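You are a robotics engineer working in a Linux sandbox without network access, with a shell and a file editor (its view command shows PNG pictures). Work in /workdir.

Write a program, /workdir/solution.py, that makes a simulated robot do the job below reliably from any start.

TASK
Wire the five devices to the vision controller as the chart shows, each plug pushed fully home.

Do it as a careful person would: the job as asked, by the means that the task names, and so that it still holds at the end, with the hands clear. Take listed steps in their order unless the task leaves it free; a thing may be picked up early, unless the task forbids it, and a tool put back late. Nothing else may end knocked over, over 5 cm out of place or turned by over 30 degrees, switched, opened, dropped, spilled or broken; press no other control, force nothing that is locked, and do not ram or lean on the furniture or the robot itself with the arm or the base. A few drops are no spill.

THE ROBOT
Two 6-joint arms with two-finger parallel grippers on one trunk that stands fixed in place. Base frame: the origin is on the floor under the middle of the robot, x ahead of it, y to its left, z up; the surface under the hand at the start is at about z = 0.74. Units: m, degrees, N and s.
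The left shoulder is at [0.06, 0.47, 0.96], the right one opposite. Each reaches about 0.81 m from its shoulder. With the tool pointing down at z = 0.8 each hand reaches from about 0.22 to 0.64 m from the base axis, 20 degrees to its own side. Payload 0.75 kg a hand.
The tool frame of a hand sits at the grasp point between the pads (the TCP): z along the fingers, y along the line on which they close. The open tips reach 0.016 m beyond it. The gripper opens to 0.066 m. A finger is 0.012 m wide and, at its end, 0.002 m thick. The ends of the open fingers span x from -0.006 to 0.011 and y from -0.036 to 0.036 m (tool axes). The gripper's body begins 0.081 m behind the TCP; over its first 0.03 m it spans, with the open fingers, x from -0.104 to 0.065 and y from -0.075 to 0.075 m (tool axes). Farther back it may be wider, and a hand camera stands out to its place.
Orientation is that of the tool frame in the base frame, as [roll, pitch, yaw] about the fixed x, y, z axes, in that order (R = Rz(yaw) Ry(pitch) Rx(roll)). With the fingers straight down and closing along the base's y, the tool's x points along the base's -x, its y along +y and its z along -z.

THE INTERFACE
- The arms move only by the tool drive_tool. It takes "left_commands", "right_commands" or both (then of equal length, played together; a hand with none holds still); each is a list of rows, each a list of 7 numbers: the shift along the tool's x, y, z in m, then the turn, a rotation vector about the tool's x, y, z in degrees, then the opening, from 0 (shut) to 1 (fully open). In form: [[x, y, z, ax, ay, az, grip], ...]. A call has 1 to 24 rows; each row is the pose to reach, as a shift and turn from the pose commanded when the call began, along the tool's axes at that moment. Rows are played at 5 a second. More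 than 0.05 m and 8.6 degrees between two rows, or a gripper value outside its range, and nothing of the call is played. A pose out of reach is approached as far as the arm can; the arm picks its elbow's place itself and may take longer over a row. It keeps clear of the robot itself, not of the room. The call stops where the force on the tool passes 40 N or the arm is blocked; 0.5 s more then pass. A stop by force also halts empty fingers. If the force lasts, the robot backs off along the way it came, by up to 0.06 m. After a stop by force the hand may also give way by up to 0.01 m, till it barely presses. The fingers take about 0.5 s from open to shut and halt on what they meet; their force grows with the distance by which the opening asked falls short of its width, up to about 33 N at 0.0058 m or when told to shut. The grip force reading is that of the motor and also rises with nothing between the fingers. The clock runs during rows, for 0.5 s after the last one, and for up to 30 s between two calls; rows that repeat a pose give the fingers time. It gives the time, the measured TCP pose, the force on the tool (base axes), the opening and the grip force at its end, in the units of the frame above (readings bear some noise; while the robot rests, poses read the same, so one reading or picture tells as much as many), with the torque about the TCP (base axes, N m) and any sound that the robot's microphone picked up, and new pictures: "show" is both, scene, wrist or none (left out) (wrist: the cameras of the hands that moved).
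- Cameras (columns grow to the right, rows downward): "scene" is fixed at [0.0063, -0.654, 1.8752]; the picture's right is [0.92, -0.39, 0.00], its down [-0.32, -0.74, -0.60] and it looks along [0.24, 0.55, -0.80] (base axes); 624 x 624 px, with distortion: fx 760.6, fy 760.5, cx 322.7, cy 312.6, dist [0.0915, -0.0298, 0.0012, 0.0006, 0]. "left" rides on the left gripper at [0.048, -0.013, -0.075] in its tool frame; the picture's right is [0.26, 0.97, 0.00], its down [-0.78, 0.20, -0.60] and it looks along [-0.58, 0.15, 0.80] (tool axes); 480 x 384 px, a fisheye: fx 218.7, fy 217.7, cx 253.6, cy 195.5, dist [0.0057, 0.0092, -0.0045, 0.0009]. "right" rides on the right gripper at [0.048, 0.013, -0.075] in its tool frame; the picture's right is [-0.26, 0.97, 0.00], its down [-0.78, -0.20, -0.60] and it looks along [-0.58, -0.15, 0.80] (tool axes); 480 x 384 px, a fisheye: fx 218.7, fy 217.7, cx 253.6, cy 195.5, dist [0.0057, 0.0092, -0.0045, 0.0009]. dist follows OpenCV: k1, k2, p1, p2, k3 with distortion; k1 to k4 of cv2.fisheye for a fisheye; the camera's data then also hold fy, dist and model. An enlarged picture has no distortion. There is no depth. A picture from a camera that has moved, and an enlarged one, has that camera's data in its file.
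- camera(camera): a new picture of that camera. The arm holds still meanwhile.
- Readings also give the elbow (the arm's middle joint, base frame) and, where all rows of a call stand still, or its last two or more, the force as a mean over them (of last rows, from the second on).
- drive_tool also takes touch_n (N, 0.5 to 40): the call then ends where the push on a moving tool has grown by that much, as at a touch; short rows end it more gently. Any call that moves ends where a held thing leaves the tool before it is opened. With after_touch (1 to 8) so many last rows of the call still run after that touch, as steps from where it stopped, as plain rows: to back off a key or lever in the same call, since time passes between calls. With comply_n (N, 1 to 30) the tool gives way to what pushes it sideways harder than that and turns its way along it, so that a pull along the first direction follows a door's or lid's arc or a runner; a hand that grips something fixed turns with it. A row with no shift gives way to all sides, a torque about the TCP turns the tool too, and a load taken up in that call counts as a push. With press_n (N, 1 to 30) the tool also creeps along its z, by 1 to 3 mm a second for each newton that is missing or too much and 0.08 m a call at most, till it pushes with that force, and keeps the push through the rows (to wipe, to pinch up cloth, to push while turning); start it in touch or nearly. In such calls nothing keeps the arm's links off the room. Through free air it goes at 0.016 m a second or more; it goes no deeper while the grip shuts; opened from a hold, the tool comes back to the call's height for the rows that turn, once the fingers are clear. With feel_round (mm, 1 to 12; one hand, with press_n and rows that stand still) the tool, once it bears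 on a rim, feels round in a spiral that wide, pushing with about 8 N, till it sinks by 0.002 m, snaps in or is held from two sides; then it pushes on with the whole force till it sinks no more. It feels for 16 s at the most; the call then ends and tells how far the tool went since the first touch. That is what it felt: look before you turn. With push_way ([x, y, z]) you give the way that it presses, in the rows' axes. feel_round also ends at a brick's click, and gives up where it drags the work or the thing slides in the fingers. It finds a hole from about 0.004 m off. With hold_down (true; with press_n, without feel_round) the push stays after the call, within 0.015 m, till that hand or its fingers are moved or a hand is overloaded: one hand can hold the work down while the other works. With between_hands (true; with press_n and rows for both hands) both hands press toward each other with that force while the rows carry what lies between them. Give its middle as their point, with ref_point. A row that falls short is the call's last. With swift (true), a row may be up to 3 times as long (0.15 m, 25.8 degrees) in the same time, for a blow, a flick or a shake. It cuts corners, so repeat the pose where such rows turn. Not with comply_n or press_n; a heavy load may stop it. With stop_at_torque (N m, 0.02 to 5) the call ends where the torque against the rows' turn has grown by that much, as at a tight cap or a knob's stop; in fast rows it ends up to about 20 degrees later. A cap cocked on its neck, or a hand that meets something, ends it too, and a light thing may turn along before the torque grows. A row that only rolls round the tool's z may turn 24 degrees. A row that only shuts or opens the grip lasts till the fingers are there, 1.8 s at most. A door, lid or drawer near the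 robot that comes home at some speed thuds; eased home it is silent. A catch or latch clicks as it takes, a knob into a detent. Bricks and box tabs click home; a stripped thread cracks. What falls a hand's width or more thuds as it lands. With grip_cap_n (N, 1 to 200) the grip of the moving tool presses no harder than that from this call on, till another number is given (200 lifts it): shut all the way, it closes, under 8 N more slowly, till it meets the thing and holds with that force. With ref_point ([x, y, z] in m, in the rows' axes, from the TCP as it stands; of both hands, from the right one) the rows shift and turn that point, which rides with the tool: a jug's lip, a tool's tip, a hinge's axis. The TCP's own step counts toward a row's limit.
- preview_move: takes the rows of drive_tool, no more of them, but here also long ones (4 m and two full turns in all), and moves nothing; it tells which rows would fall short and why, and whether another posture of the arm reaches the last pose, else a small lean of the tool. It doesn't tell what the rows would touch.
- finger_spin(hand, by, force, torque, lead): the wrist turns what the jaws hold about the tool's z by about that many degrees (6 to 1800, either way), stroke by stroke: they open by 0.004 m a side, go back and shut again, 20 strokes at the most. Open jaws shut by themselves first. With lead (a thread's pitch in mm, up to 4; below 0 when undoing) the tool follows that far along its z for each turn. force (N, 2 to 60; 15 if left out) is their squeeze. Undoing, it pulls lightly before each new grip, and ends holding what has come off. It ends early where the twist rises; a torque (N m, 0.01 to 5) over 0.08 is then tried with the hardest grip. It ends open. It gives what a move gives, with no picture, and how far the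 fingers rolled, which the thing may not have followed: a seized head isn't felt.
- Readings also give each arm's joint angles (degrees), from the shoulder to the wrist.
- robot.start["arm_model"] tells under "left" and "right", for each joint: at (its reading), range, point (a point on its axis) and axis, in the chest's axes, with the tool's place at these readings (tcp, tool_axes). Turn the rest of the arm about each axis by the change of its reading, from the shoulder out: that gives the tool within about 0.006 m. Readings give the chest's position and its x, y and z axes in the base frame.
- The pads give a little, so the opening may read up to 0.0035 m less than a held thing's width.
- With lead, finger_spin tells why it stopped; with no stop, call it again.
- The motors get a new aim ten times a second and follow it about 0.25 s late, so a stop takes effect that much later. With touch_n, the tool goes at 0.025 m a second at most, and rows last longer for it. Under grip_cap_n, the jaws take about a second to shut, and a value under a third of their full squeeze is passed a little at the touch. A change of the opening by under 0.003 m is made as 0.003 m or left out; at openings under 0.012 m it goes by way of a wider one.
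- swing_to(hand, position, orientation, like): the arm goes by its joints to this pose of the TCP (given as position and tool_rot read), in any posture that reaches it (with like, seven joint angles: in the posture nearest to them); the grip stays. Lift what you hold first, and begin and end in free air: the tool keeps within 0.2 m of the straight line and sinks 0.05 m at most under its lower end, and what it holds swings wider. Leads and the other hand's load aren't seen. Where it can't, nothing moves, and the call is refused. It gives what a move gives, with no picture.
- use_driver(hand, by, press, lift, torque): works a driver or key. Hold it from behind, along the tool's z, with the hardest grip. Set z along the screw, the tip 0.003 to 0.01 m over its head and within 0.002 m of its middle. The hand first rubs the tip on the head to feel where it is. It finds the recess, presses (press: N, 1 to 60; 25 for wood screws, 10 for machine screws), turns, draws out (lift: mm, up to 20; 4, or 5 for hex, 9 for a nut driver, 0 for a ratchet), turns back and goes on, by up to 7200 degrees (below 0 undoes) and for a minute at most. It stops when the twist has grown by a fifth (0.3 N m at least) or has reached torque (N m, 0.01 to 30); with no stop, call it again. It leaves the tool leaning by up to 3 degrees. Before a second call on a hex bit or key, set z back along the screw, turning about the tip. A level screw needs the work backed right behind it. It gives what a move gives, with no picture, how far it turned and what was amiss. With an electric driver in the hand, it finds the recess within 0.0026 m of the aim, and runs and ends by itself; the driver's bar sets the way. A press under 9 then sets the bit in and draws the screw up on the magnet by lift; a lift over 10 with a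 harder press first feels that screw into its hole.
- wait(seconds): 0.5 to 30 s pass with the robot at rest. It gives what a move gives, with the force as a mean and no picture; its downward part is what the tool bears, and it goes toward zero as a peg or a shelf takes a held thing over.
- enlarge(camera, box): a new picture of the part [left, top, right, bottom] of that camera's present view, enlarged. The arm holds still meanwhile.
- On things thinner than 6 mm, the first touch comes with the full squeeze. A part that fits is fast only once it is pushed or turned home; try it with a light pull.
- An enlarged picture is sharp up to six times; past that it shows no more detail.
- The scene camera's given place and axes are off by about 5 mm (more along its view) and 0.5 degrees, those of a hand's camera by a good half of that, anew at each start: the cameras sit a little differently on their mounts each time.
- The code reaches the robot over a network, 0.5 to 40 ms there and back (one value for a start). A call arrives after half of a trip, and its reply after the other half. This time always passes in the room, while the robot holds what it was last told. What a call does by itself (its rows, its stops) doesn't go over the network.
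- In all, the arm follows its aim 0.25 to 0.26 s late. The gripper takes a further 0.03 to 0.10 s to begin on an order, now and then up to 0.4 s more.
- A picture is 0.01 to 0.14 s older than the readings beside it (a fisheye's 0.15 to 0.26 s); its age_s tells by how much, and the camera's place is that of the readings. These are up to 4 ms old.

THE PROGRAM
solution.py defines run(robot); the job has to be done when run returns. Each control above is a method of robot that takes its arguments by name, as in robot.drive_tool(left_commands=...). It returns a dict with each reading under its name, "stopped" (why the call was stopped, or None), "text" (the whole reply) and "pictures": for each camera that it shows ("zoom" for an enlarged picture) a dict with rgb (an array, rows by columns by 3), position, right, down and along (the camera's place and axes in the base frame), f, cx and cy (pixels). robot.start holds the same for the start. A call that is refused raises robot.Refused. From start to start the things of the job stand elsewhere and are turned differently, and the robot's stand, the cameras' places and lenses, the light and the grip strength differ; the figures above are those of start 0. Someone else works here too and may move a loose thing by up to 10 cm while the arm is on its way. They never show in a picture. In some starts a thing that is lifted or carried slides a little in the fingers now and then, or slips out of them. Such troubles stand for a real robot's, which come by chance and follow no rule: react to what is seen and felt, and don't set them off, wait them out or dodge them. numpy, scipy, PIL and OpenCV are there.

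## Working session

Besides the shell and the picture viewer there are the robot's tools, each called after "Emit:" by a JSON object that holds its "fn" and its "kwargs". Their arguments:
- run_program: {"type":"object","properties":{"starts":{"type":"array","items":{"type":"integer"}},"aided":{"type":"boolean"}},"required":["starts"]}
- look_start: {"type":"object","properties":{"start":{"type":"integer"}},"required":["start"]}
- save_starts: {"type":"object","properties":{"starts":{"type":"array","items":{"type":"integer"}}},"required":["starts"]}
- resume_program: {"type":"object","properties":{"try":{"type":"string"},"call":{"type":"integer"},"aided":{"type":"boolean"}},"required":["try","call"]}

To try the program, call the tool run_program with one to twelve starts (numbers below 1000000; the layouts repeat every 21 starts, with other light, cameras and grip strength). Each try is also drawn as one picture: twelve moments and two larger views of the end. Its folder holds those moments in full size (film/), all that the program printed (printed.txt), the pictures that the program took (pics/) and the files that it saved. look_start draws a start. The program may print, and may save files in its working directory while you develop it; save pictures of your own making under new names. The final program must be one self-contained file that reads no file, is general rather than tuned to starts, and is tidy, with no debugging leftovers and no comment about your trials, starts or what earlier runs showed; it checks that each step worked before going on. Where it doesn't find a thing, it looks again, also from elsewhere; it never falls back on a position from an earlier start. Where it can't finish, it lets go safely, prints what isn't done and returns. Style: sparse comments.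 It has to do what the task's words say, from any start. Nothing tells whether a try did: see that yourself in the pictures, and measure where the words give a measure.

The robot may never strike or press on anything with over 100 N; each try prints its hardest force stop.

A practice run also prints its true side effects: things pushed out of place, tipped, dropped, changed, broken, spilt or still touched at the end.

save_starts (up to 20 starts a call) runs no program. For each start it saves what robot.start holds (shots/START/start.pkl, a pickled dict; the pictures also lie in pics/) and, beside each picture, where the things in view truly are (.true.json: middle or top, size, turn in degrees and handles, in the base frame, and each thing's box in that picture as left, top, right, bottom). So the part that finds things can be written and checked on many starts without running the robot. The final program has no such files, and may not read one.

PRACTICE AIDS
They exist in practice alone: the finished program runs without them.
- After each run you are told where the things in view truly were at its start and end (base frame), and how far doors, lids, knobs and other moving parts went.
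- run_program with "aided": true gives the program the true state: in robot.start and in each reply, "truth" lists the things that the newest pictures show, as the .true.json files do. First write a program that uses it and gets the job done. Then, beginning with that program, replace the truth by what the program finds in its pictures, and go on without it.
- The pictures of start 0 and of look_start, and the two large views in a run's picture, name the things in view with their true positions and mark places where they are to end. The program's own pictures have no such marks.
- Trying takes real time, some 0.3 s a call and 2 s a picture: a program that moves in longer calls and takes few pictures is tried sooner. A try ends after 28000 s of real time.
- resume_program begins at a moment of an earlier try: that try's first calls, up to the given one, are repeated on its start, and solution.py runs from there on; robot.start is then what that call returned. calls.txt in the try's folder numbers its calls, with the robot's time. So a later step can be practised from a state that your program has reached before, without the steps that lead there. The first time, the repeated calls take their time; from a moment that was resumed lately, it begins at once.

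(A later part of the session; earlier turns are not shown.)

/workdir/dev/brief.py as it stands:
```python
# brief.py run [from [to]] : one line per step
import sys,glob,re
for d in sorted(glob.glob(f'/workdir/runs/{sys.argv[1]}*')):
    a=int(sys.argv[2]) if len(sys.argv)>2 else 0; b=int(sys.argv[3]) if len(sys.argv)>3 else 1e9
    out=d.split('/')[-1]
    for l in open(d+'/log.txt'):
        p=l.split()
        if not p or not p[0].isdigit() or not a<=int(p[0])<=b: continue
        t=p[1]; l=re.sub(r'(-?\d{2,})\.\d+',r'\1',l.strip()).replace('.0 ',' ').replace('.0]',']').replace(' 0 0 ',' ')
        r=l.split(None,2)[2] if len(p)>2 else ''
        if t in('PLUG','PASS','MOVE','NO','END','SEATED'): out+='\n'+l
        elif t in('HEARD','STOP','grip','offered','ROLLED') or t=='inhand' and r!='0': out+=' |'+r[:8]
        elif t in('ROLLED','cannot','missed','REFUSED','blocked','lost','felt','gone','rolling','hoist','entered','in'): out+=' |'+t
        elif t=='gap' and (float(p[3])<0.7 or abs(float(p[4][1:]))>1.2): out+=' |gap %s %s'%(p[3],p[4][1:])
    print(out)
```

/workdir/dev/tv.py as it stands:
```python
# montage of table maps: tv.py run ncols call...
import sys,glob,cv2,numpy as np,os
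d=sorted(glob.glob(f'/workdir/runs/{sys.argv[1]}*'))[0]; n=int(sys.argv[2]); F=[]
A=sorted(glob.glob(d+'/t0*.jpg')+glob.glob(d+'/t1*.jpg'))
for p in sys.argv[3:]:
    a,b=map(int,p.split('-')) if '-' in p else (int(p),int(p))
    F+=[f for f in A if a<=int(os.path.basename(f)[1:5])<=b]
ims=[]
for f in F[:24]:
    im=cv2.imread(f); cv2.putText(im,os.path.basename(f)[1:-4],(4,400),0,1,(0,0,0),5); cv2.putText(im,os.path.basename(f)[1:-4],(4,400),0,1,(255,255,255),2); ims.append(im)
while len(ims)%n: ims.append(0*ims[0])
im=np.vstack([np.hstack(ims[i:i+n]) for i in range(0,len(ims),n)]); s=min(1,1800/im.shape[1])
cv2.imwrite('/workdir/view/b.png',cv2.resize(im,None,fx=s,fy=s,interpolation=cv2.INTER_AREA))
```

View /workdir/view/a.png

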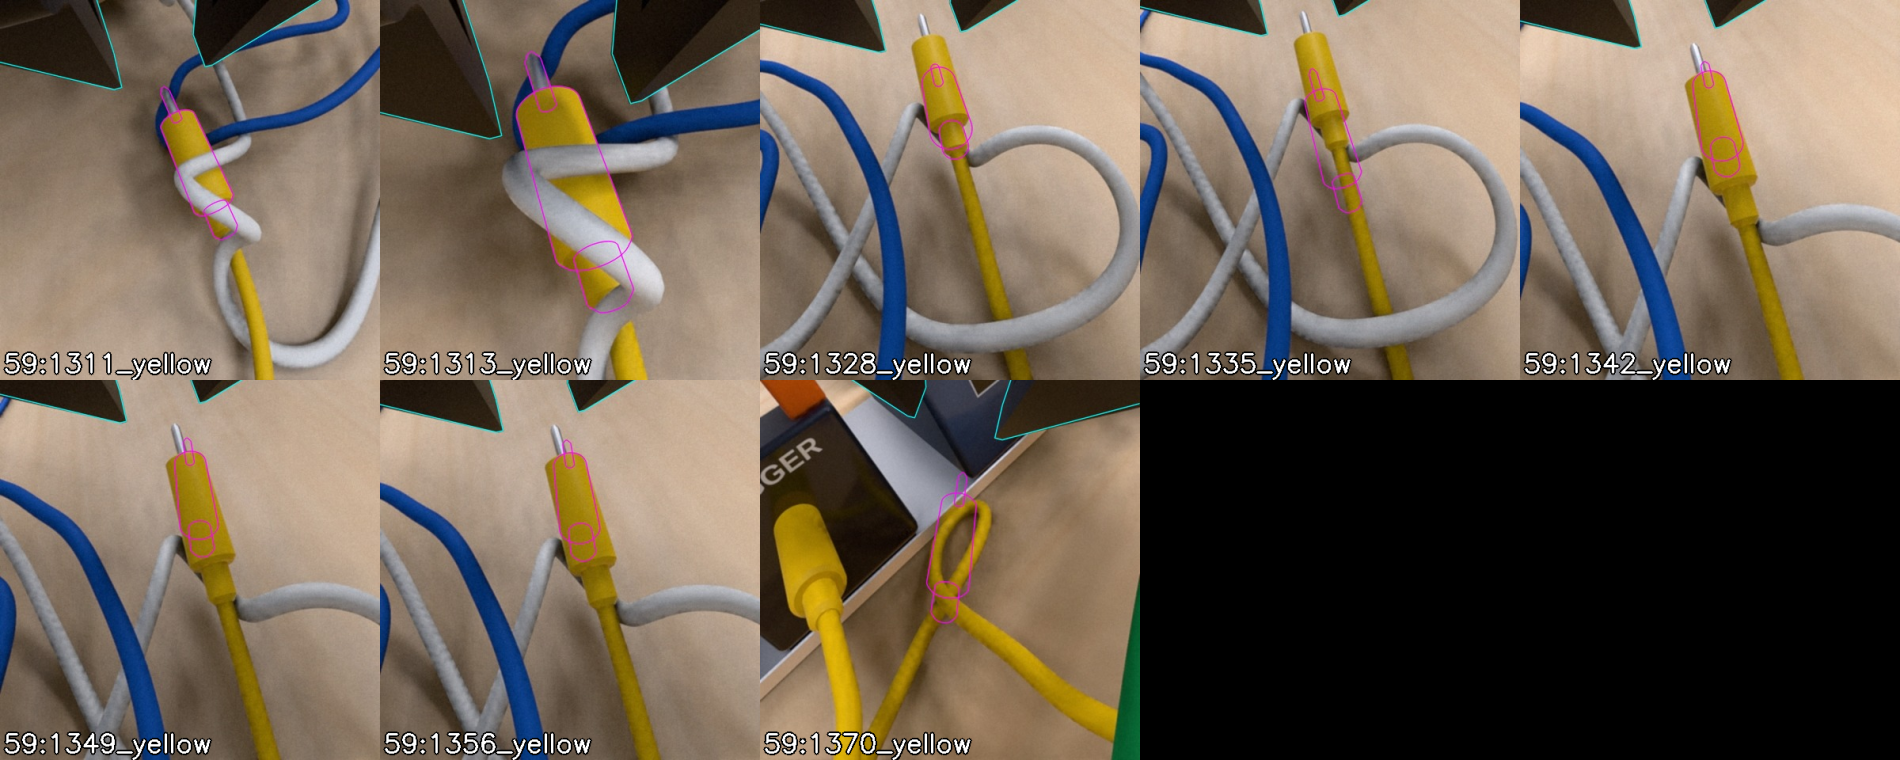

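View /workdir/view/b.png

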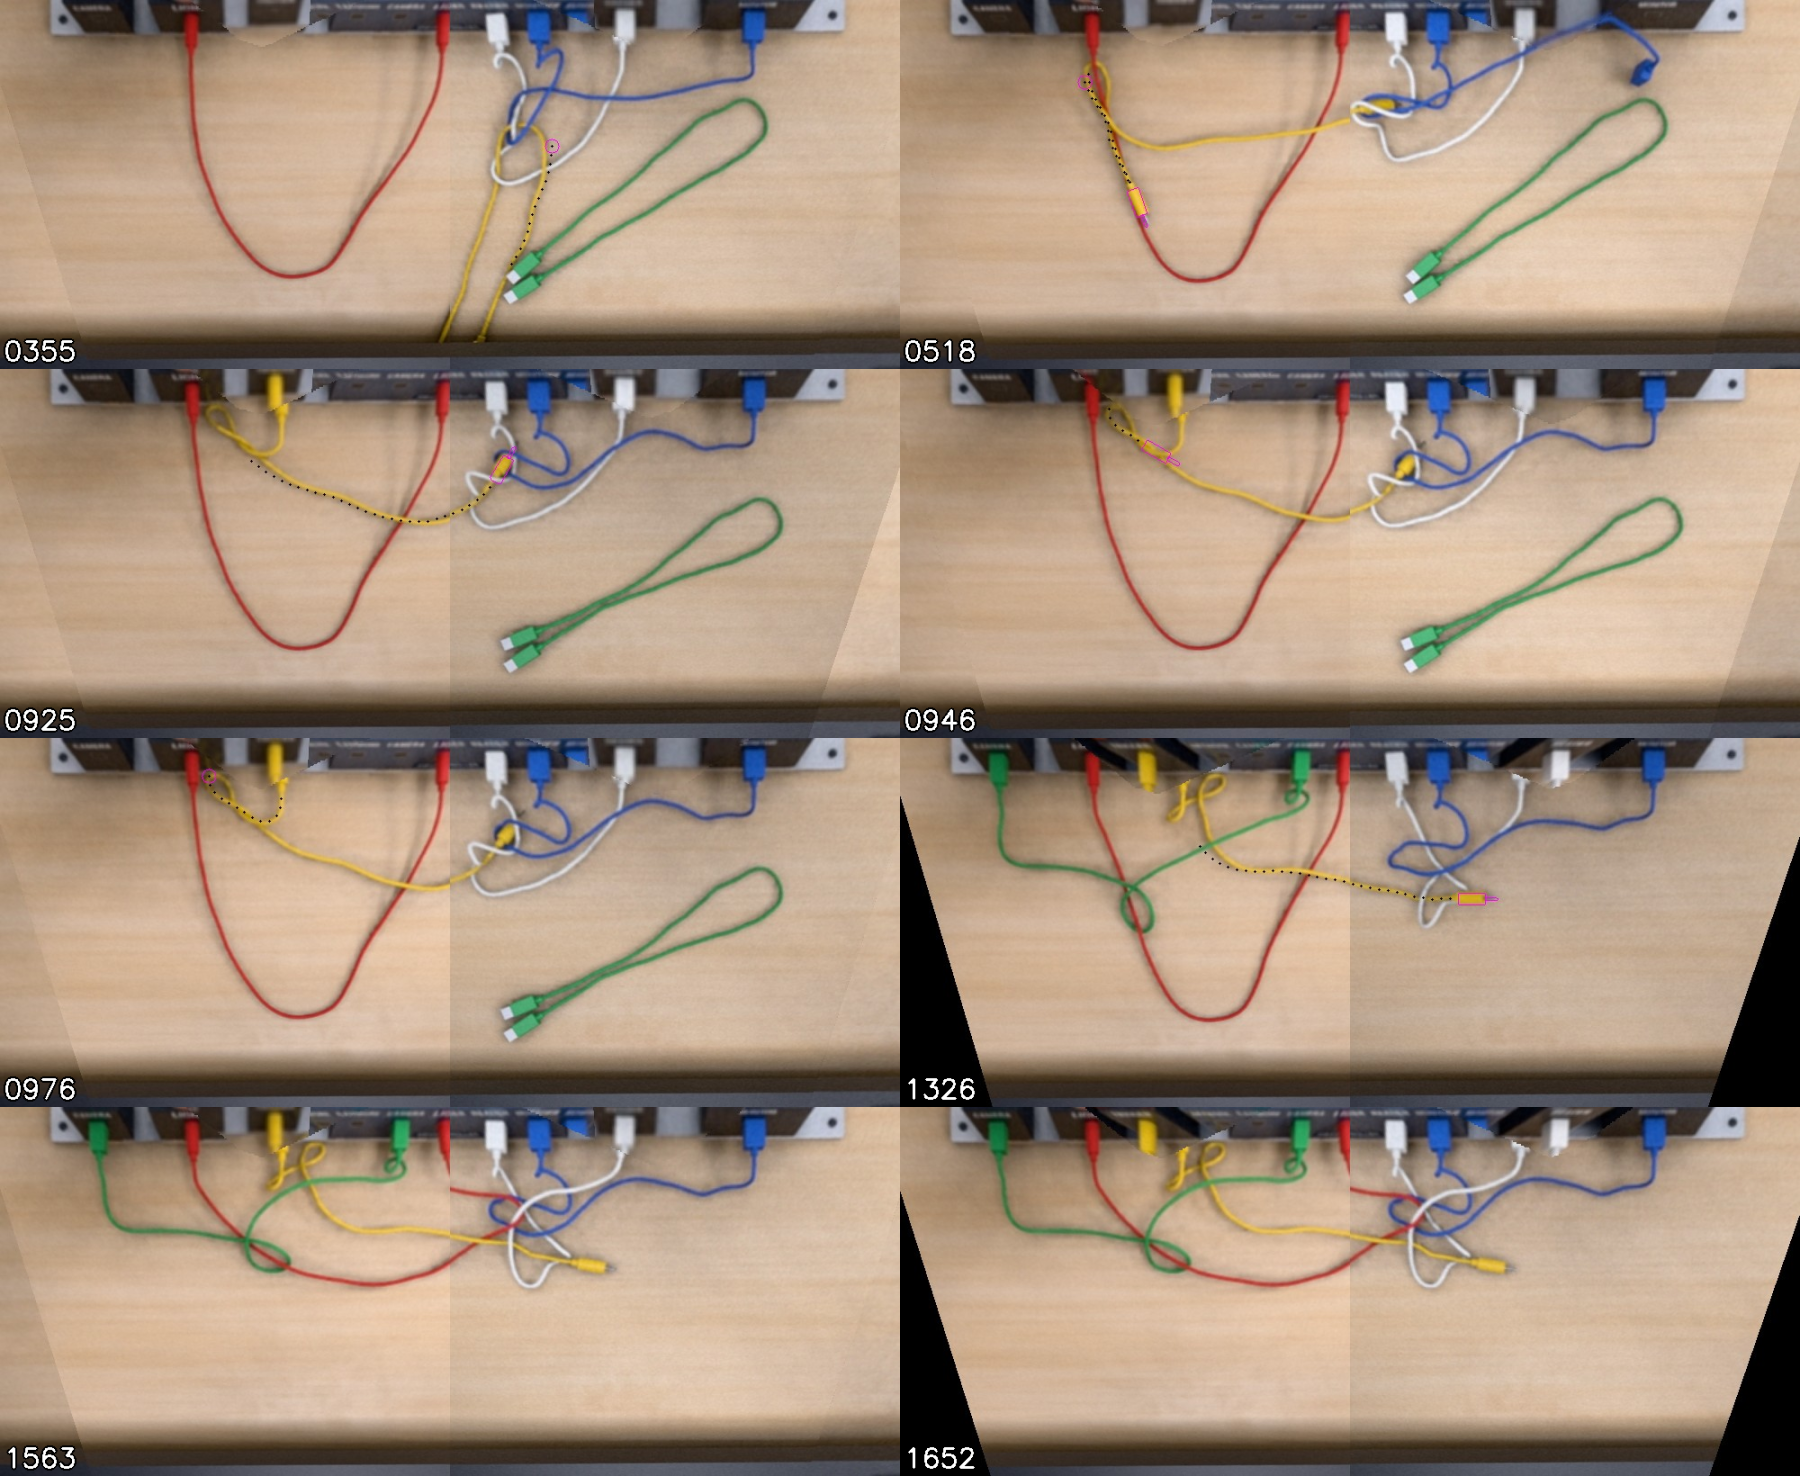

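```bash
cd /workdir && python3 dev/tv.py 030_start59 2 43 72 89 156 249 282; for s in 27 36 21 23 33 30 25; do python3 dev/brief.py 030_start$s | cut -c1-170 | grep -v -E "^[0-9]+ (MOVE|PLUG) [^|]*\|[0-9.]+( \|snap)?( \|felt)?( \|snap)?$"; done
```

```text
030_start27
92 MOVE white right -0.066 [510 -196 -70] (0.037, 0.0) [20 10] to [420 -225 -78] |3 |pop |gap 0.166 -1.7 |gap 0.2 -1.9 |gap 0.186 -2.2 |gap 0.281 -2.2
310 PLUG blue right -0.11 [237 -32 -160] (0.021, 0) [25 0 -0 0] |20 |felt |missed |snap |felt |pop
356 PLUG yellow left 0.188 [248 104 -100] (0.016, 0) [25 -10 0 0] |11 |snap |gap 0.863 -2.5 |pop |gap 0.186 -1.7 |gap 0.209 -1.9 |gap 0.3 -2.6 |gap 0.126 2.5 |gap 0.119 2
471 NO PLAN
483 NO PLAN
495 PLUG white right -0.195 [481 -209 -50] (0.016, 0) [25 0 -0 0] |gone
509 NO PLAN
521 NO PLAN
533 NO PLAN
545 NO PLAN
557 NO PLAN
569 NO PLAN
581 NO PLAN
593 NO PLAN
605 NO PLAN
620 PLUG blue right -0.11 [405 -30 -2.3] (0.023, 0.004) [30 0 -0 17] |20 |snap |gap 0.675 -0.3
891 SEATED 10 {'green': 0, 'red': 0, 'yellow': 0, 'white': 0, 'blue': 0}
893 END real 2.35e+03 cpu 150
030_start36
278 PLUG blue right -0.11 [319 -142 -130] (0.016, 0) [25 10 -0 0] |blocked
287 MOVE blue right -0.11 [351 -101 54] cord 0.015 [10 0] to [378 -203 89] |blocked
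332 PLUG blue right -0.11 [451 -282 -50] (0.016, 0) [30 0 -0 0] |-45
339 PLUG blue right -0.11 [449 -282 -51] (0.023, 0.004) [30 0 -0 -45] |10 |90 |0.817 0. |0.779 0. |10 [-3.6 |0.95 0.9 |0.886 0. |19 [-3.4 |snap |felt
425 PLUG yellow right -0.022 [266 -141 160] (0.016, 0) [30 0 15 0] |11 |felt |entered |gap 0.994 -5.5 |gap 0.983 -6.1 |right st |gap 0.978 -6.6 |snap
555 PLUG green left 0.066 [316 -35 70] (0.016, 0) [20 -20 0 0] |15 |entered |gap 0.922 -1.3 |snap
605 PLUG green left 0.375 [220 44 90] (0.016, 0) [20 20 0 0] |13 |entered |gap 0.9 -4.9 |snap |gap 0.966 -2.1
732 SEATED 10 {'green': 0, 'red': 0, 'yellow': 0, 'white': 0, 'blue': 0}
734 END real 1.96e+03 cpu 112
030_start21
149 MOVE red right 0.28 [356 -20 50] (0.009, 0.004) [10 0] to [375 75 50] |10 |right st
165 MOVE red left 0.28 [362 -19 40] (0.009, 0.004) [10 -10] to [390 90 41] |11 |left sto
235 PLUG blue right -0.11 [355 -50 -90] (0.016, 0) [20 0 -0 0] |blocked
391 PLUG yellow left 0.188 [342 28 -110] (0.016, 0.004) [25 0] |11 |missed
432 PLUG yellow left 0.188 [417 72 -80] (0.016, 0.004) [25 0] |11 |snap |gap 0.467 0.2
529 PLUG green left 0.375 [233 27 140] (0.016, 0.004) [20 0] |13 |snap |gap 0.675 -0.1 |gap 0.921 -2.7 |gap 0.916 -2.6
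658 SEATED 10 {'green': 0, 'red': 0, 'yellow': 0, 'white': 0, 'blue': 0}
660 END real 1.83e+03 cpu 99
030_start23
366 MOVE yellow left 0.188 [303 153 -65] tow 0.015 [10 0] to [405 300 -120] |blocked
382 NO PLAN
394 NO PLAN
406 NO PLAN
418 NO PLAN
430 NO PLAN
533 PLUG green left 0.066 [382 -49 -40] (0.016, 0.004) [25 0] |13 |snap |gap 0.96 -2.5
639 SEATED 10 {'green': 0, 'red': 0, 'yellow': 0, 'white': 0, 'blue': 0}
641 END real 1.73e+03 cpu 92
030_start33
139 MOVE red right 0.28 [438 -65 10] (0.016, 0) [20 0] to [375 90 48] |blocked
146 MOVE red right 0.28 [442 -64 9.5] (0.011, 0) [30 0] to [392 93 44] |blocked
230 PLUG blue right -0.11 [400 -95 -80] (0.016, 0) [25 0 -0 0] |19 |missed |felt |snap
369 PLUG yellow right -0.022 [328 -34 -70] (0.016, 0) [25 0 -0 0] |blocked
392 PLUG yellow right -0.022 [390 -181 -70] (0.016, 0) [30 0 -0 0] |11 |right st
412 PLUG yellow right -0.022 [441 -146 -60] (0.016, 0.004) [30 0 -0 0] |gone
437 PLUG yellow right -0.022 [418 -222 -80] (0.016, 0) [30 0 -0 0] |11 |missed |snap
528 PLUG green left 0.375 [313 92 50] (0.016, 0) [20 0] |13 |snap |gap 0.961 -2.9 |gap 0.981 -2.9
663 SEATED 10 {'green': 0, 'red': 0, 'yellow': 0, 'white': 0, 'blue': 0}
665 END real 1.78e+03 cpu 89
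030_start30
126 MOVE red right 0.022 [408 -195 120] (0.021, 0) [20 0] to [315 75 95] |11 |pop |gap 0.171 -1.9 |gap 0.193 -2.0 |gap 0.194 -2.0 |gap 0.292 -2.6
158 PLUG white right -0.195 [465 21 60] (0.016, 0) [25 0 -0 0] |-76
165 PLUG white right -0.195 [465 24 61] (0.023, 0) [25 0 -0 -76] |10 |90 |0.791 0. |0.783 0. |10 [-3.2 |0.872 0. |0.896 0. |16 [-1.4 |snap
540 PLUG green left 0.375 [284 42 60] (0.016, 0) [20 10 0 0] |14 |snap |gap 0.947 -1.3
638 SEATED 10 {'green': 0, 'red': 0, 'yellow': 0, 'white': 0, 'blue': 0}
640 END real 1.9e+03 cpu 107
030_start25
88 PLUG white right -0.066 [504 112 40] (0.021, 0) [40 0 -0 0] |17 |missed |missed |felt |missed |missed
357 PLUG yellow left -0.022 [195 164 -110] (0.016, 0) [30 -30 -15 0] |10 |left sto |entered |gap 0.993 -4.1 |snap
405 PLUG green left 0.066 [380 -6.4 70] (0.016, 0) [20 -20 0 0] |15 |left sto |entered |gap 0.97 -5.4 |snap
452 MOVE green left 0.375 [363 28 30] (0.023, 0.004) [10 0] to [360 90 40]
541 SEATED 10 {'green': 0, 'red': 0, 'yellow': 0, 'white': 0, 'blue': 0}
543 END real 1.5e+03 cpu 88
```

View /workdir/view/b.png

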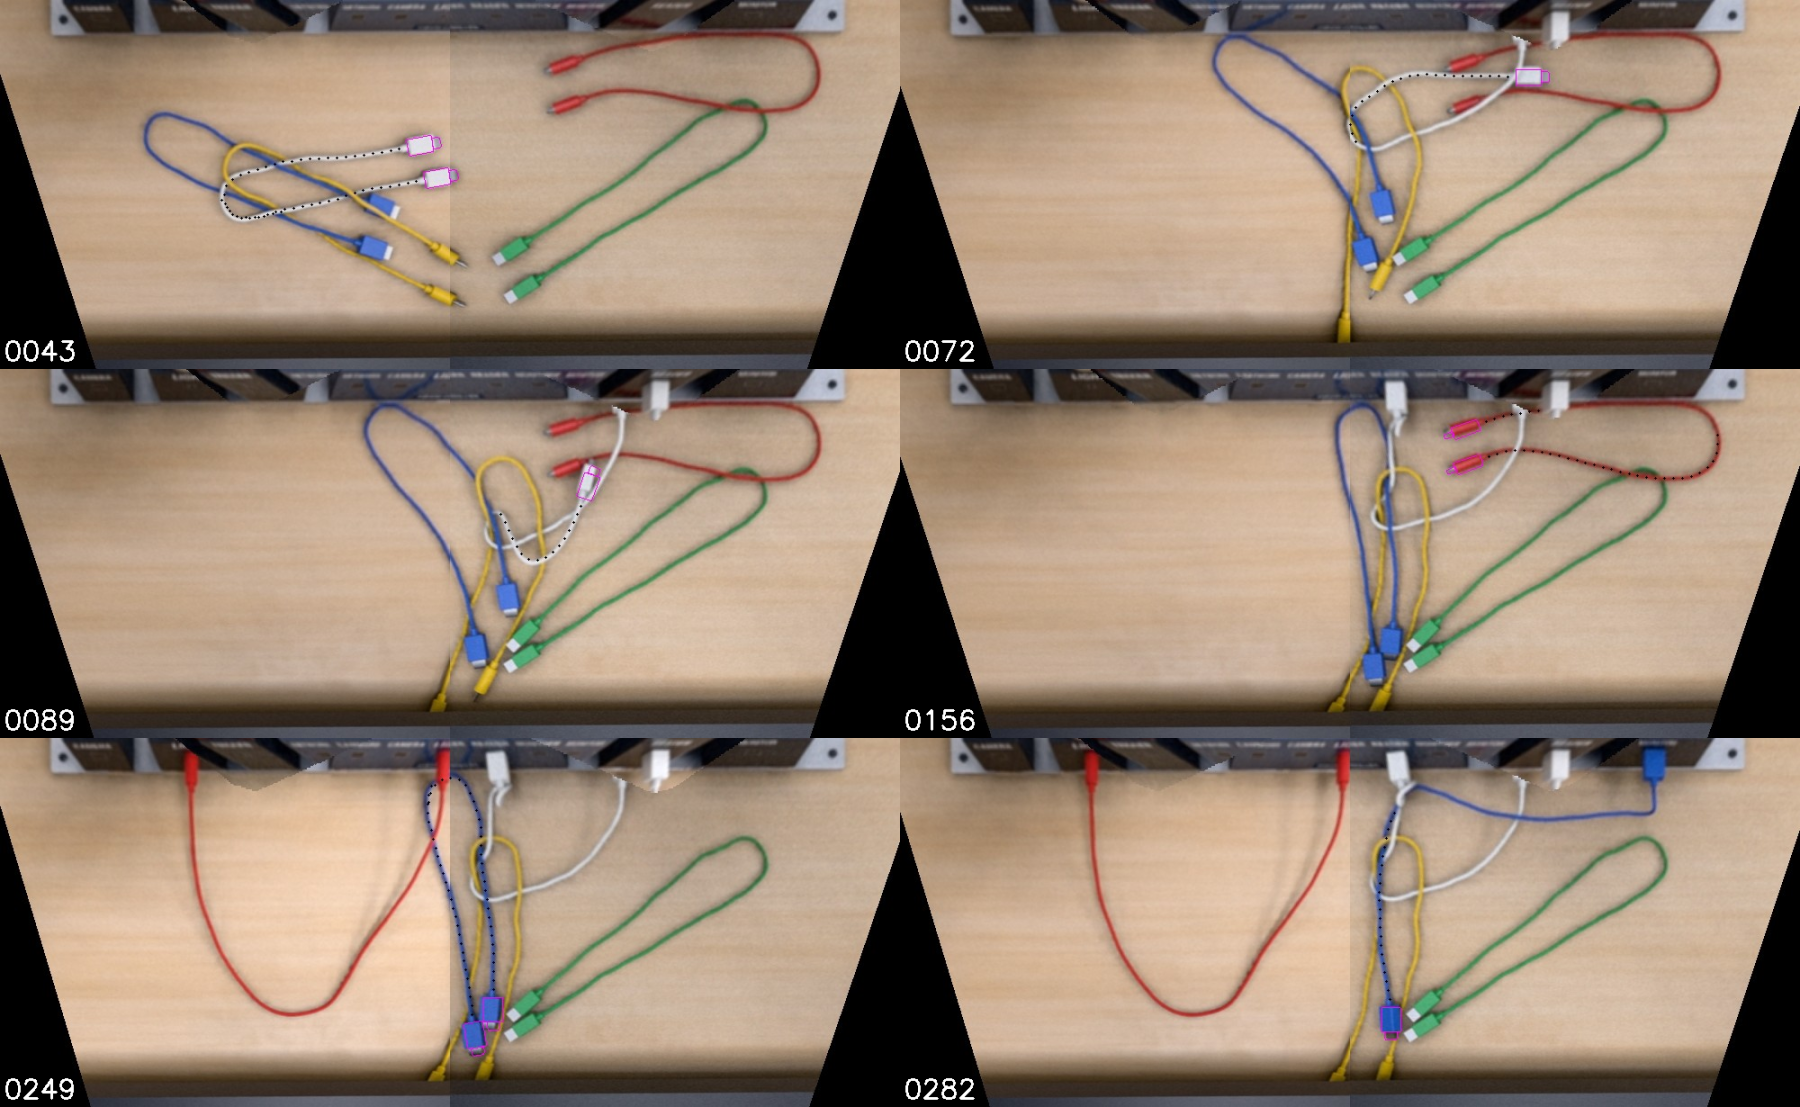

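```bash
cd /workdir; ls; ls src dev; wc -l src/*.py; free -m
```

```text
build.py
dev
pics
runs
shots
solution.py
src
start0
view
dev:
__pycache__
armfit.py
armfit2.py
ba1.pkl
ba1.py
ba2.py
ba3.py
base.py
brief.py
cam.py
e1.py
e2.py
e3.py
e4.py
e5.py
e6.py
face.py
firsts.py
fitall.py
font.py
font0.pkl
full.py
hook.py
hookhelp.py
kin.py
lagfit.py
lagfit2.py
m.py
mont.py
mont2.py
pickmaps.py
plot.py
rec.py
rect1.py
replay.py
res.py
rescale.py
resume.txt
show_calls.py
sol.py
sol_old.py
src_014
src_016
src_017
src_018
src_021
src_025
src_027
src_028
src_029
stiff.py
stiff2.py
sub.py
sweep.py
t1.pkl
t1.py
t10.py
t11.py
t12.py
t13.py
t14.py
t15.py
t16.py
t17.py
t18.py
t19.py
t2.py
t20.py
t21.py
t22.py
t23.py
t24.py
t3.py
t30.py
t31.py
t32.py
t33.py
t34.py
t4.py
t40.py
t41.py
t42.py
t43.py
t44.py
t45.py
t46.py
t47.py
t48.py
t49.py
t5.py
t50.py
t51.py
t52.py
t53.py
t6.py
t7.py
t8.py
t9.py
tpl0.pkl
tpl0.py
tpl1.pkl
tv.py
util.py
v.py
v4.py
vec.py
vec2.py
views.pkl
views2.pkl
views3.pkl
vv.py
words0.pkl

src:
10_geometry.py
20_glyphs.py
21_face.py
30_plugs.py
40_space.py
50_arm.py
60_cell.py
65_table.py
70_plugging.py
75_handover.py
80_job.py
   161 src/10_geometry.py
    24 src/20_glyphs.py
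   159 src/21_face.py
   197 src/30_plugs.py
    50 src/40_space.py
   192 src/50_arm.py
   174 src/60_cell.py
   179 src/65_table.py
   438 src/70_plugging.py
    99 src/75_handover.py
   446 src/80_job.py
  2119 total
               total        used        free      shared  buff/cache   available
Mem:            3984         397        2952          13         896        3586
Swap:              0           0           0
```

```bash
cd /workdir; cat src/10_geometry.py src/65_table.py
```

```text
from contextlib import suppress
from functools import cache, lru_cache
from itertools import product

import cv2
import numpy as np
from scipy.spatial.transform import Rotation

MM = 0.001
DEG = np.pi / 180
HANDS = ('left', 'right')
SIDE = {'left': 1.0, 'right': -1.0}
TABLE = 0.74


# ---------------------------------------------------------------- geometry

def frame(R=None, p=(0, 0, 0)):
    T = np.eye(4)
    if R is not None:
        T[:3, :3] = R
    T[:3, 3] = p
    return T


def shift(x=0.0, y=0.0, z=0.0):
    return frame(None, (x, y, z))


def turn(axis, angle):
    c, s = np.cos(angle), np.sin(angle)
    i, j = (axis + 1) % 3, (axis + 2) % 3
    T = np.eye(4)
    T[i, i], T[i, j], T[j, i], T[j, j] = c, -s, s, c
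    return T


def inv(T):
    return frame(T[:3, :3].T, -T[:3, :3].T @ T[:3, 3])


def place(T, X):
    return np.asarray(X, float) @ T[:3, :3].T + T[:3, 3]


def twist(d):
    return frame(cv2.Rodrigues(np.array(d[3:6], float))[0], d[:3])


def untwist(T):
    return np.r_[T[:3, 3], Rotation.from_matrix(T[:3, :3]).as_rotvec()]


def unit(v):
    return v / (np.linalg.norm(v, axis=-1, keepdims=True) + 1e-12)


def wrap(a):
    return (a + np.pi) % (2 * np.pi) - np.pi


def heading(T):
    return np.arctan2(T[1, 0], T[0, 0])


def roll_of(T):
    """The roll of a thing that is the same either way up."""
    return wrap(2 * np.arctan2(T[2, 1], T[2, 2])) / 2


def spread(length, angle):
    """Information on a pose that is known to within these lengths and angles."""
    return np.diag(1 / np.r_[np.broadcast_to(length, 3), np.broadcast_to(angle, 3)] ** 2)


def adjoint(T):
    R = T[:3, :3]
    return np.block([[R, np.cross(T[:3, 3], R.T).T], [np.zeros((3, 3)), R]])


def level(P):
    return frame(None, P[:3, 3]) @ turn(2, heading(P))


def tool_axes(pitch, yaw=0.0, lean=0.0):
    """Fingers down, tipped by pitch toward the heading yaw and rolled by lean about it."""
    return turn(2, yaw) @ turn(0, lean) @ turn(1, np.pi - pitch)


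# ---------------------------------------------------------------- kinematics

UPPER, BEND, FORE, REACH = np.hypot(0.3, 0.05955), np.arctan2(0.05955, 0.3), 0.3, 0.19975


def shoulder(hand):
    return np.array([0.06, 0.47 * SIDE[hand], 0.96])


def links(hand, q):
    """Frames at the elbow, the wrist and the tool."""
    elbow = frame(None, shoulder(hand)) @ turn(2, q[0]) @ turn(1, q[1] + BEND) @ shift(z=UPPER)
    wrist = elbow @ turn(1, q[2] - BEND) @ shift(z=FORE) @ turn(2, q[3])
    return elbow, wrist, wrist @ turn(1, q[4]) @ turn(2, q[5]) @ shift(z=REACH)


def forward(hand, q):
    return links(hand, q)[2]


def joints(hand, T):
    w = T[:3, 3] - REACH * T[:3, 2] - shoulder(hand)
    d = np.linalg.norm(w)
    if not 0.1 < d < UPPER + FORE - 1e-4:
        return None
    waist, slope = np.arctan2(w[1], w[0]), np.arctan2(np.hypot(w[0], w[1]), w[2])
    upper = slope - np.arccos((UPPER ** 2 + d * d - FORE ** 2) / (2 * UPPER * d)) - BEND
    fore = slope + np.arccos((FORE ** 2 + d * d - UPPER ** 2) / (2 * FORE * d))
    M = (turn(2, waist) @ turn(1, fore)).T @ T
    return np.array([waist, upper, fore - upper, np.arctan2(M[1, 2], M[0, 2]),
                     np.arccos(np.clip(M[2, 2], -1, 1)), np.arctan2(M[2, 1], -M[2, 0])])


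# ---------------------------------------------------------------- pictures

class Picture:
    def __init__(self, data):
        self.rgb = np.ascontiguousarray(data['rgb'])
        self.gray = self.rgb.astype(np.float32).mean(2)
        self.f = np.array([data['f'], data.get('fy', data['f'])])
        self.c = np.array([data['cx'], data['cy']])
        self.fisheye = data.get('model') == 'fisheye'
        self.k = data.get('dist')
        u, _, v = np.linalg.svd(np.array([data['right'], data['down'], data['along']]).T)
        self.pose = frame(u @ v, data['position'])

    def stretch(self, t):
        k, t2 = self.k, t * t
        return 1 + t2 * (k[0] + t2 * (k[1] + t2 * (k[2] + t2 * k[3])))

    def project(self, X):
        if not self.fisheye:
            return X[..., :2] / np.maximum(X[..., 2:], 1e-4) * self.f + self.c
        r = np.hypot(X[..., :1], X[..., 1:2]) + 1e-12
        t = np.arctan2(r, X[..., 2:])
        return X[..., :2] * (t * self.stretch(t) / r) * self.f + self.c

    def rays(self, uv):
        v = (np.asarray(uv, float) - self.c) / self.f
        if not self.fisheye:
            return unit(np.concatenate([v, np.ones_like(v[..., :1])], -1))
        t = r = np.hypot(v[..., :1], v[..., 1:]) + 1e-12
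        for _ in range(6):
            t = r / self.stretch(t)
        return np.concatenate([v / r * np.sin(t), np.cos(t)], -1)

    def inside(self, uv, margin=2):
        return ((uv > margin) & (uv < np.array(self.gray.shape[::-1]) - 1 - margin)).all(-1)

    def sample(self, X, image=None):
        uv = self.project(X).astype(np.float32)
        return cv2.remap(self.gray if image is None else image, uv[..., 0], uv[..., 1], cv2.INTER_LINEAR)


# ---------------------------------------------------------------- leads on the table

CORD_RADIUS, CORD_STEP = 2.3 * MM, 5 * MM
CORD_Z = TABLE + CORD_RADIUS
EDGE = 0.17


class View:
    """A hand camera's picture, placed in the room."""

    def __init__(self, arm, pic, rig):
        fix = arm.outlook if arm.parked else np.eye(4)
        self.pic, self.camera, self.rig = pic, fix @ arm.camera, rig
        self.eye, self.back = self.camera[:3, 3], inv(self.camera)
        rows, columns = pic.gray.shape
        ground = self.ground(np.stack(np.meshgrid(np.arange(0, columns, 4), np.arange(0, rows, 4)), -1))
        self.low, self.high = ground.min((0, 1))[:2], ground.max((0, 1))[:2]
        table = (place(inv(rig), ground)[..., 0] < -0.006) & (ground[..., 0] > EDGE) & (np.abs(ground[..., 1]) < 0.64)
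        table = cv2.resize(table.astype(np.float32), (columns, rows))
        self.open = np.ones((rows, columns), np.float32)
        self.paint(self.open, fix @ arm.pose, fingers(arm.width), 1)
        self.colours = {colour: likeness(pic.rgb, colour, arm.wood).astype(np.float32) for colour in KINDS}
        pale_blue = likeness(pic.rgb, 'pale blue', arm.wood).astype(np.float32) * table
        self.colours['blue'] = np.maximum(self.colours['blue'], pale_blue)
        fringes = cv2.dilate(np.maximum(self.colours['blue'], self.colours['green']), np.ones((7, 7), np.uint8))
        self.colours['white'] *= table * (1 - fringes)

    def pixels(self, X):
        return self.pic.project(place(self.back, X))

    def ground(self, uv, z=TABLE):
        rays = self.pic.rays(uv) @ self.camera[:3, :3].T
        return self.eye + rays * ((z - self.eye[2]) / np.minimum(rays[..., 2:], -0.2))

    def read(self, image, X):
        uv = np.concatenate([self.pixels(rows).astype(np.float32) for rows in np.array_split(X, 1 + X.size // 60000)])
        return cv2.remap(image, uv[..., 0], uv[..., 1], cv2.INTER_LINEAR)

    def paint(self, image, T, solids, margin):
        for solid in solids:
            if place(self.back @ T, solid)[:, 2].min() > 0.01:
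                outline = np.int32(hull(self.pic, self.back @ T, solid)[1])
                cv2.fillConvexPoly(image, outline, 0)
                cv2.polylines(image, [outline], True, 0, 2 * margin + 1)

    def clutter(self, end):
        """How much each pixel looks like a lead, leaving out this plug and its own cord."""
        kind, colours = end.kind, dict(self.colours)
        own, white = colours[kind.colour].copy(), colours['white'].copy()
        per_mm = self.pic.f[0] * MM / np.linalg.norm(end.plug[:3, 3] - self.eye)
        margin = int(1 + 1.5 * per_mm)
        colours['white'], colours[kind.colour] = white, own
        self.paint(own, end.plug, [kind.body, kind.sleeve, kind.stub, kind.pin], margin)
        self.paint(white, end.plug, [kind.pin], margin)
        for F in end.cord:
            self.paint(own, F, [CORD.body], margin)
        size = 1 + int(1.5 * per_mm)
        return cv2.morphologyEx(np.max(list(colours.values()), 0), cv2.MORPH_OPEN, np.ones((size, size), np.uint8))

    def plugs(self, kind, seats, low=(EDGE, -0.7), high=(0.62, 0.7)):
        """The plugs of this kind that lie on the table: (score, pose), best first."""
        low, high = np.maximum(low, self.low), np.minimum(high, self.high)
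        if (high - low).min() < 0.02:
            return []
        z, found, image = TABLE + kind.height / 2, [], self.colours[kind.colour].copy()
        for S in seats:
            self.paint(image, S, [kind.body, kind.sleeve], 3)
        grid = table_grid(low, high, MM, z)
        colour = self.read(image, grid) * (grid @ self.rig[:3, 0] < self.rig[:3, 3] @ self.rig[:3, 0] + 0.005)
        depth = cv2.distanceTransform((colour > 0.5).astype(np.uint8), cv2.DIST_L2, 5) * MM
        for _ in range(5):
            j, i = np.unravel_index(depth.argmax(), depth.shape)
            if depth[j, i] < 4.6 * MM:
                break
            cv2.circle(depth, (int(i), int(j)), 19, 0, -1)
            near = table_grid(grid[j, i] - 0.056, grid[j, i] + 0.0565, MM, z)
            lies = best_lie(self.read(image, near), near, kind, self.eye)
            top = max(score for score, _ in lies)
            lies = [(score + self.tail(kind, P), P) for score, P in lies if score > top - 0.15]
            score, P = max(lies, key=lambda lie: lie[0])
            if score > 0.5:
                found.append((score, P))
        return distinct(found, kind)

    def tail(self, kind, P):
        """A small bonus for a cord that leaves the plug's rear."""
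        fan = table_grid((-0.026, -0.008), (-0.011, 0.0085), 0.002, -0.002) - [kind.length, 0, 0]
        return 0.15 * (self.read(self.colours[kind.colour], place(P, fan)).max(0).mean() - 1)


def look_up(views, images, X, unseen=0.0):
    """Values at these points from the first of the views that shows each."""
    values = np.full(X.shape[:-1], unseen, np.float32)
    for view, image in list(zip(views, images))[::-1]:
        values = np.where(view.read(view.open, X) > 0.9, view.read(image, X), values)
    return values


def distinct(found, kind):
    found = sorted(found, key=lambda f: -f[0])
    return [f for i, f in enumerate(found) if all(apart(f[1], g[1], kind) > 0.014 for g in found[:i])]


def trace(views, colour, start, angle, length=0.9, beneath=0.0):
    """Frames along a cord from a point and a heading on, for so far beneath other leads; their x points back."""
    turns, ahead = np.arange(-36, 37, 4) * DEG, np.arange(3, 38, 2) * MM
    own, others = [view.colours[colour] for view in views], [np.max(list(view.colours.values()), 0) for view in views]
    points, shown = [np.r_[start[:2], CORD_Z]], 1
    for _ in range(int(length / CORD_STEP)):
        ways = np.c_[np.cos(angle + turns), np.sin(angle + turns), 0 * turns]
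        X = points[-1] + ways[:, None] * ahead[:, None]
        seen = look_up(views, own, X)
        score = np.maximum(seen[:, :10].mean(1), 0.6 * seen[:, 9:].mean(1) - 0.5 * turns ** 2)
        hidden = score.max() < 0.25 and (len(points) - shown) * CORD_STEP < beneath
        if hidden:
            score = 0.4 * look_up(views, others, X)[:, :10].mean(1) + score
        score = np.convolve(score, [0.25, 0.5, 0.25], 'same') - 0.25 * turns ** 2
        if score.max() < 0.22:
            break
        weights = np.maximum(score - score.max() + 0.08, 0) * (np.abs(turns - turns[score.argmax()]) < 17 * DEG)
        angle += weights @ turns / weights.sum()
        points.append(points[-1] + CORD_STEP * np.array([np.cos(angle), np.sin(angle), 0]))
        shown = shown if hidden else len(points)
    ways = [points[max(i - 2, 0)] - points[min(i + 2, shown - 1)] for i in range(shown)]
    return [frame(None, p) @ turn(2, np.arctan2(w[1], w[0])) for p, w in zip(points[1:], ways[1:])]


class End:
    """A loose end of a lead: its plug, or where its cord goes out of sight, and the cord from there on."""

    def __init__(self, kind, views, plug, cord=None, score=1.0):
        self.kind, self.views, self.plug, self.seen, self.doubt = kind, views, plug, cord is None, ramp(score, 0.65, 0.5)
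        if self.seen:
            cord = trace(views, kind.colour, place(plug, [-kind.length - 0.004, 0, 0]), heading(plug) + np.pi, 0.3, 0.1)
        self.cord, self.hangs = cord, not self.seen and plug[0, 3] < EDGE + 0.05
        self.images = [view.clutter(self) for view in views]
        self.roll, self.closer = 0.0 if kind.round else roll_of(plug), None

    @property
    def close_up(self):
        """The end as it showed from just above, if it has been seen so."""
        return self.closer or self

    def clutter(self, X, unseen=0.0):
        return look_up(self.views, self.images, X, unseen).mean()

    def share(self, F, span, half, z):
        """The clutter at height z in a strip along the x of the level frame F."""
        return self.clutter(place(F, table_grid((span[0], -half), (span[1], half + 1e-4), half / 8, z - F[2, 3])))

    def line_of_sight(self, X):
        """The way from X to the camera that saw it, per metre of height."""
        eye = max(self.views, key=lambda view: view.read(view.open, X[None, None]).item() > 0.9).eye
        return (eye - X) / (eye - X)[2]

    def shows_at(self, S):
        """Whether the plug that seems to lie on the table may as well be in this socket."""
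        view, middle = self.views[0], self.kind.middle
        X = view.ground(view.pixels(place(S, middle)), self.plug[2, 3])
        return self.seen and np.linalg.norm(X - place(self.plug, middle)) < 0.025

    def behind(self, length):
        """The point of the cord that far behind the plug."""
        last = self.cord[:int(length / CORD_STEP)][-1] if self.cord else self.plug
        return place(last, [min(0, len(self.cord) * CORD_STEP - length), 0, 0])

    def endangers(self, other, X):
        """From 0 to 1, how likely taking this plug to X is to push the other one over the table's edge."""
        if not (self.seen and other.seen and other.plug[0, 3] < self.plug[0, 3]):
            return 0.0
        pushes = ramp((X[1] - self.plug[1, 3]) * np.sign(other.plug[1, 0]), 0.0, 0.08)
        return ramp(other.plug[0, 3], 0.255, 0.23) * max(pushes, ramp(other.plug[0, 0], -0.4, -0.7))

    def offside(self, other, X):
        """How far the other end lies to the right of this one's cord, were its plug at X."""
        bend = (self.behind(0.22) + other.behind(0.22)) / 2
        return np.cross(other.plug[:3, 3] - bend, unit(X - bend))[2]
```

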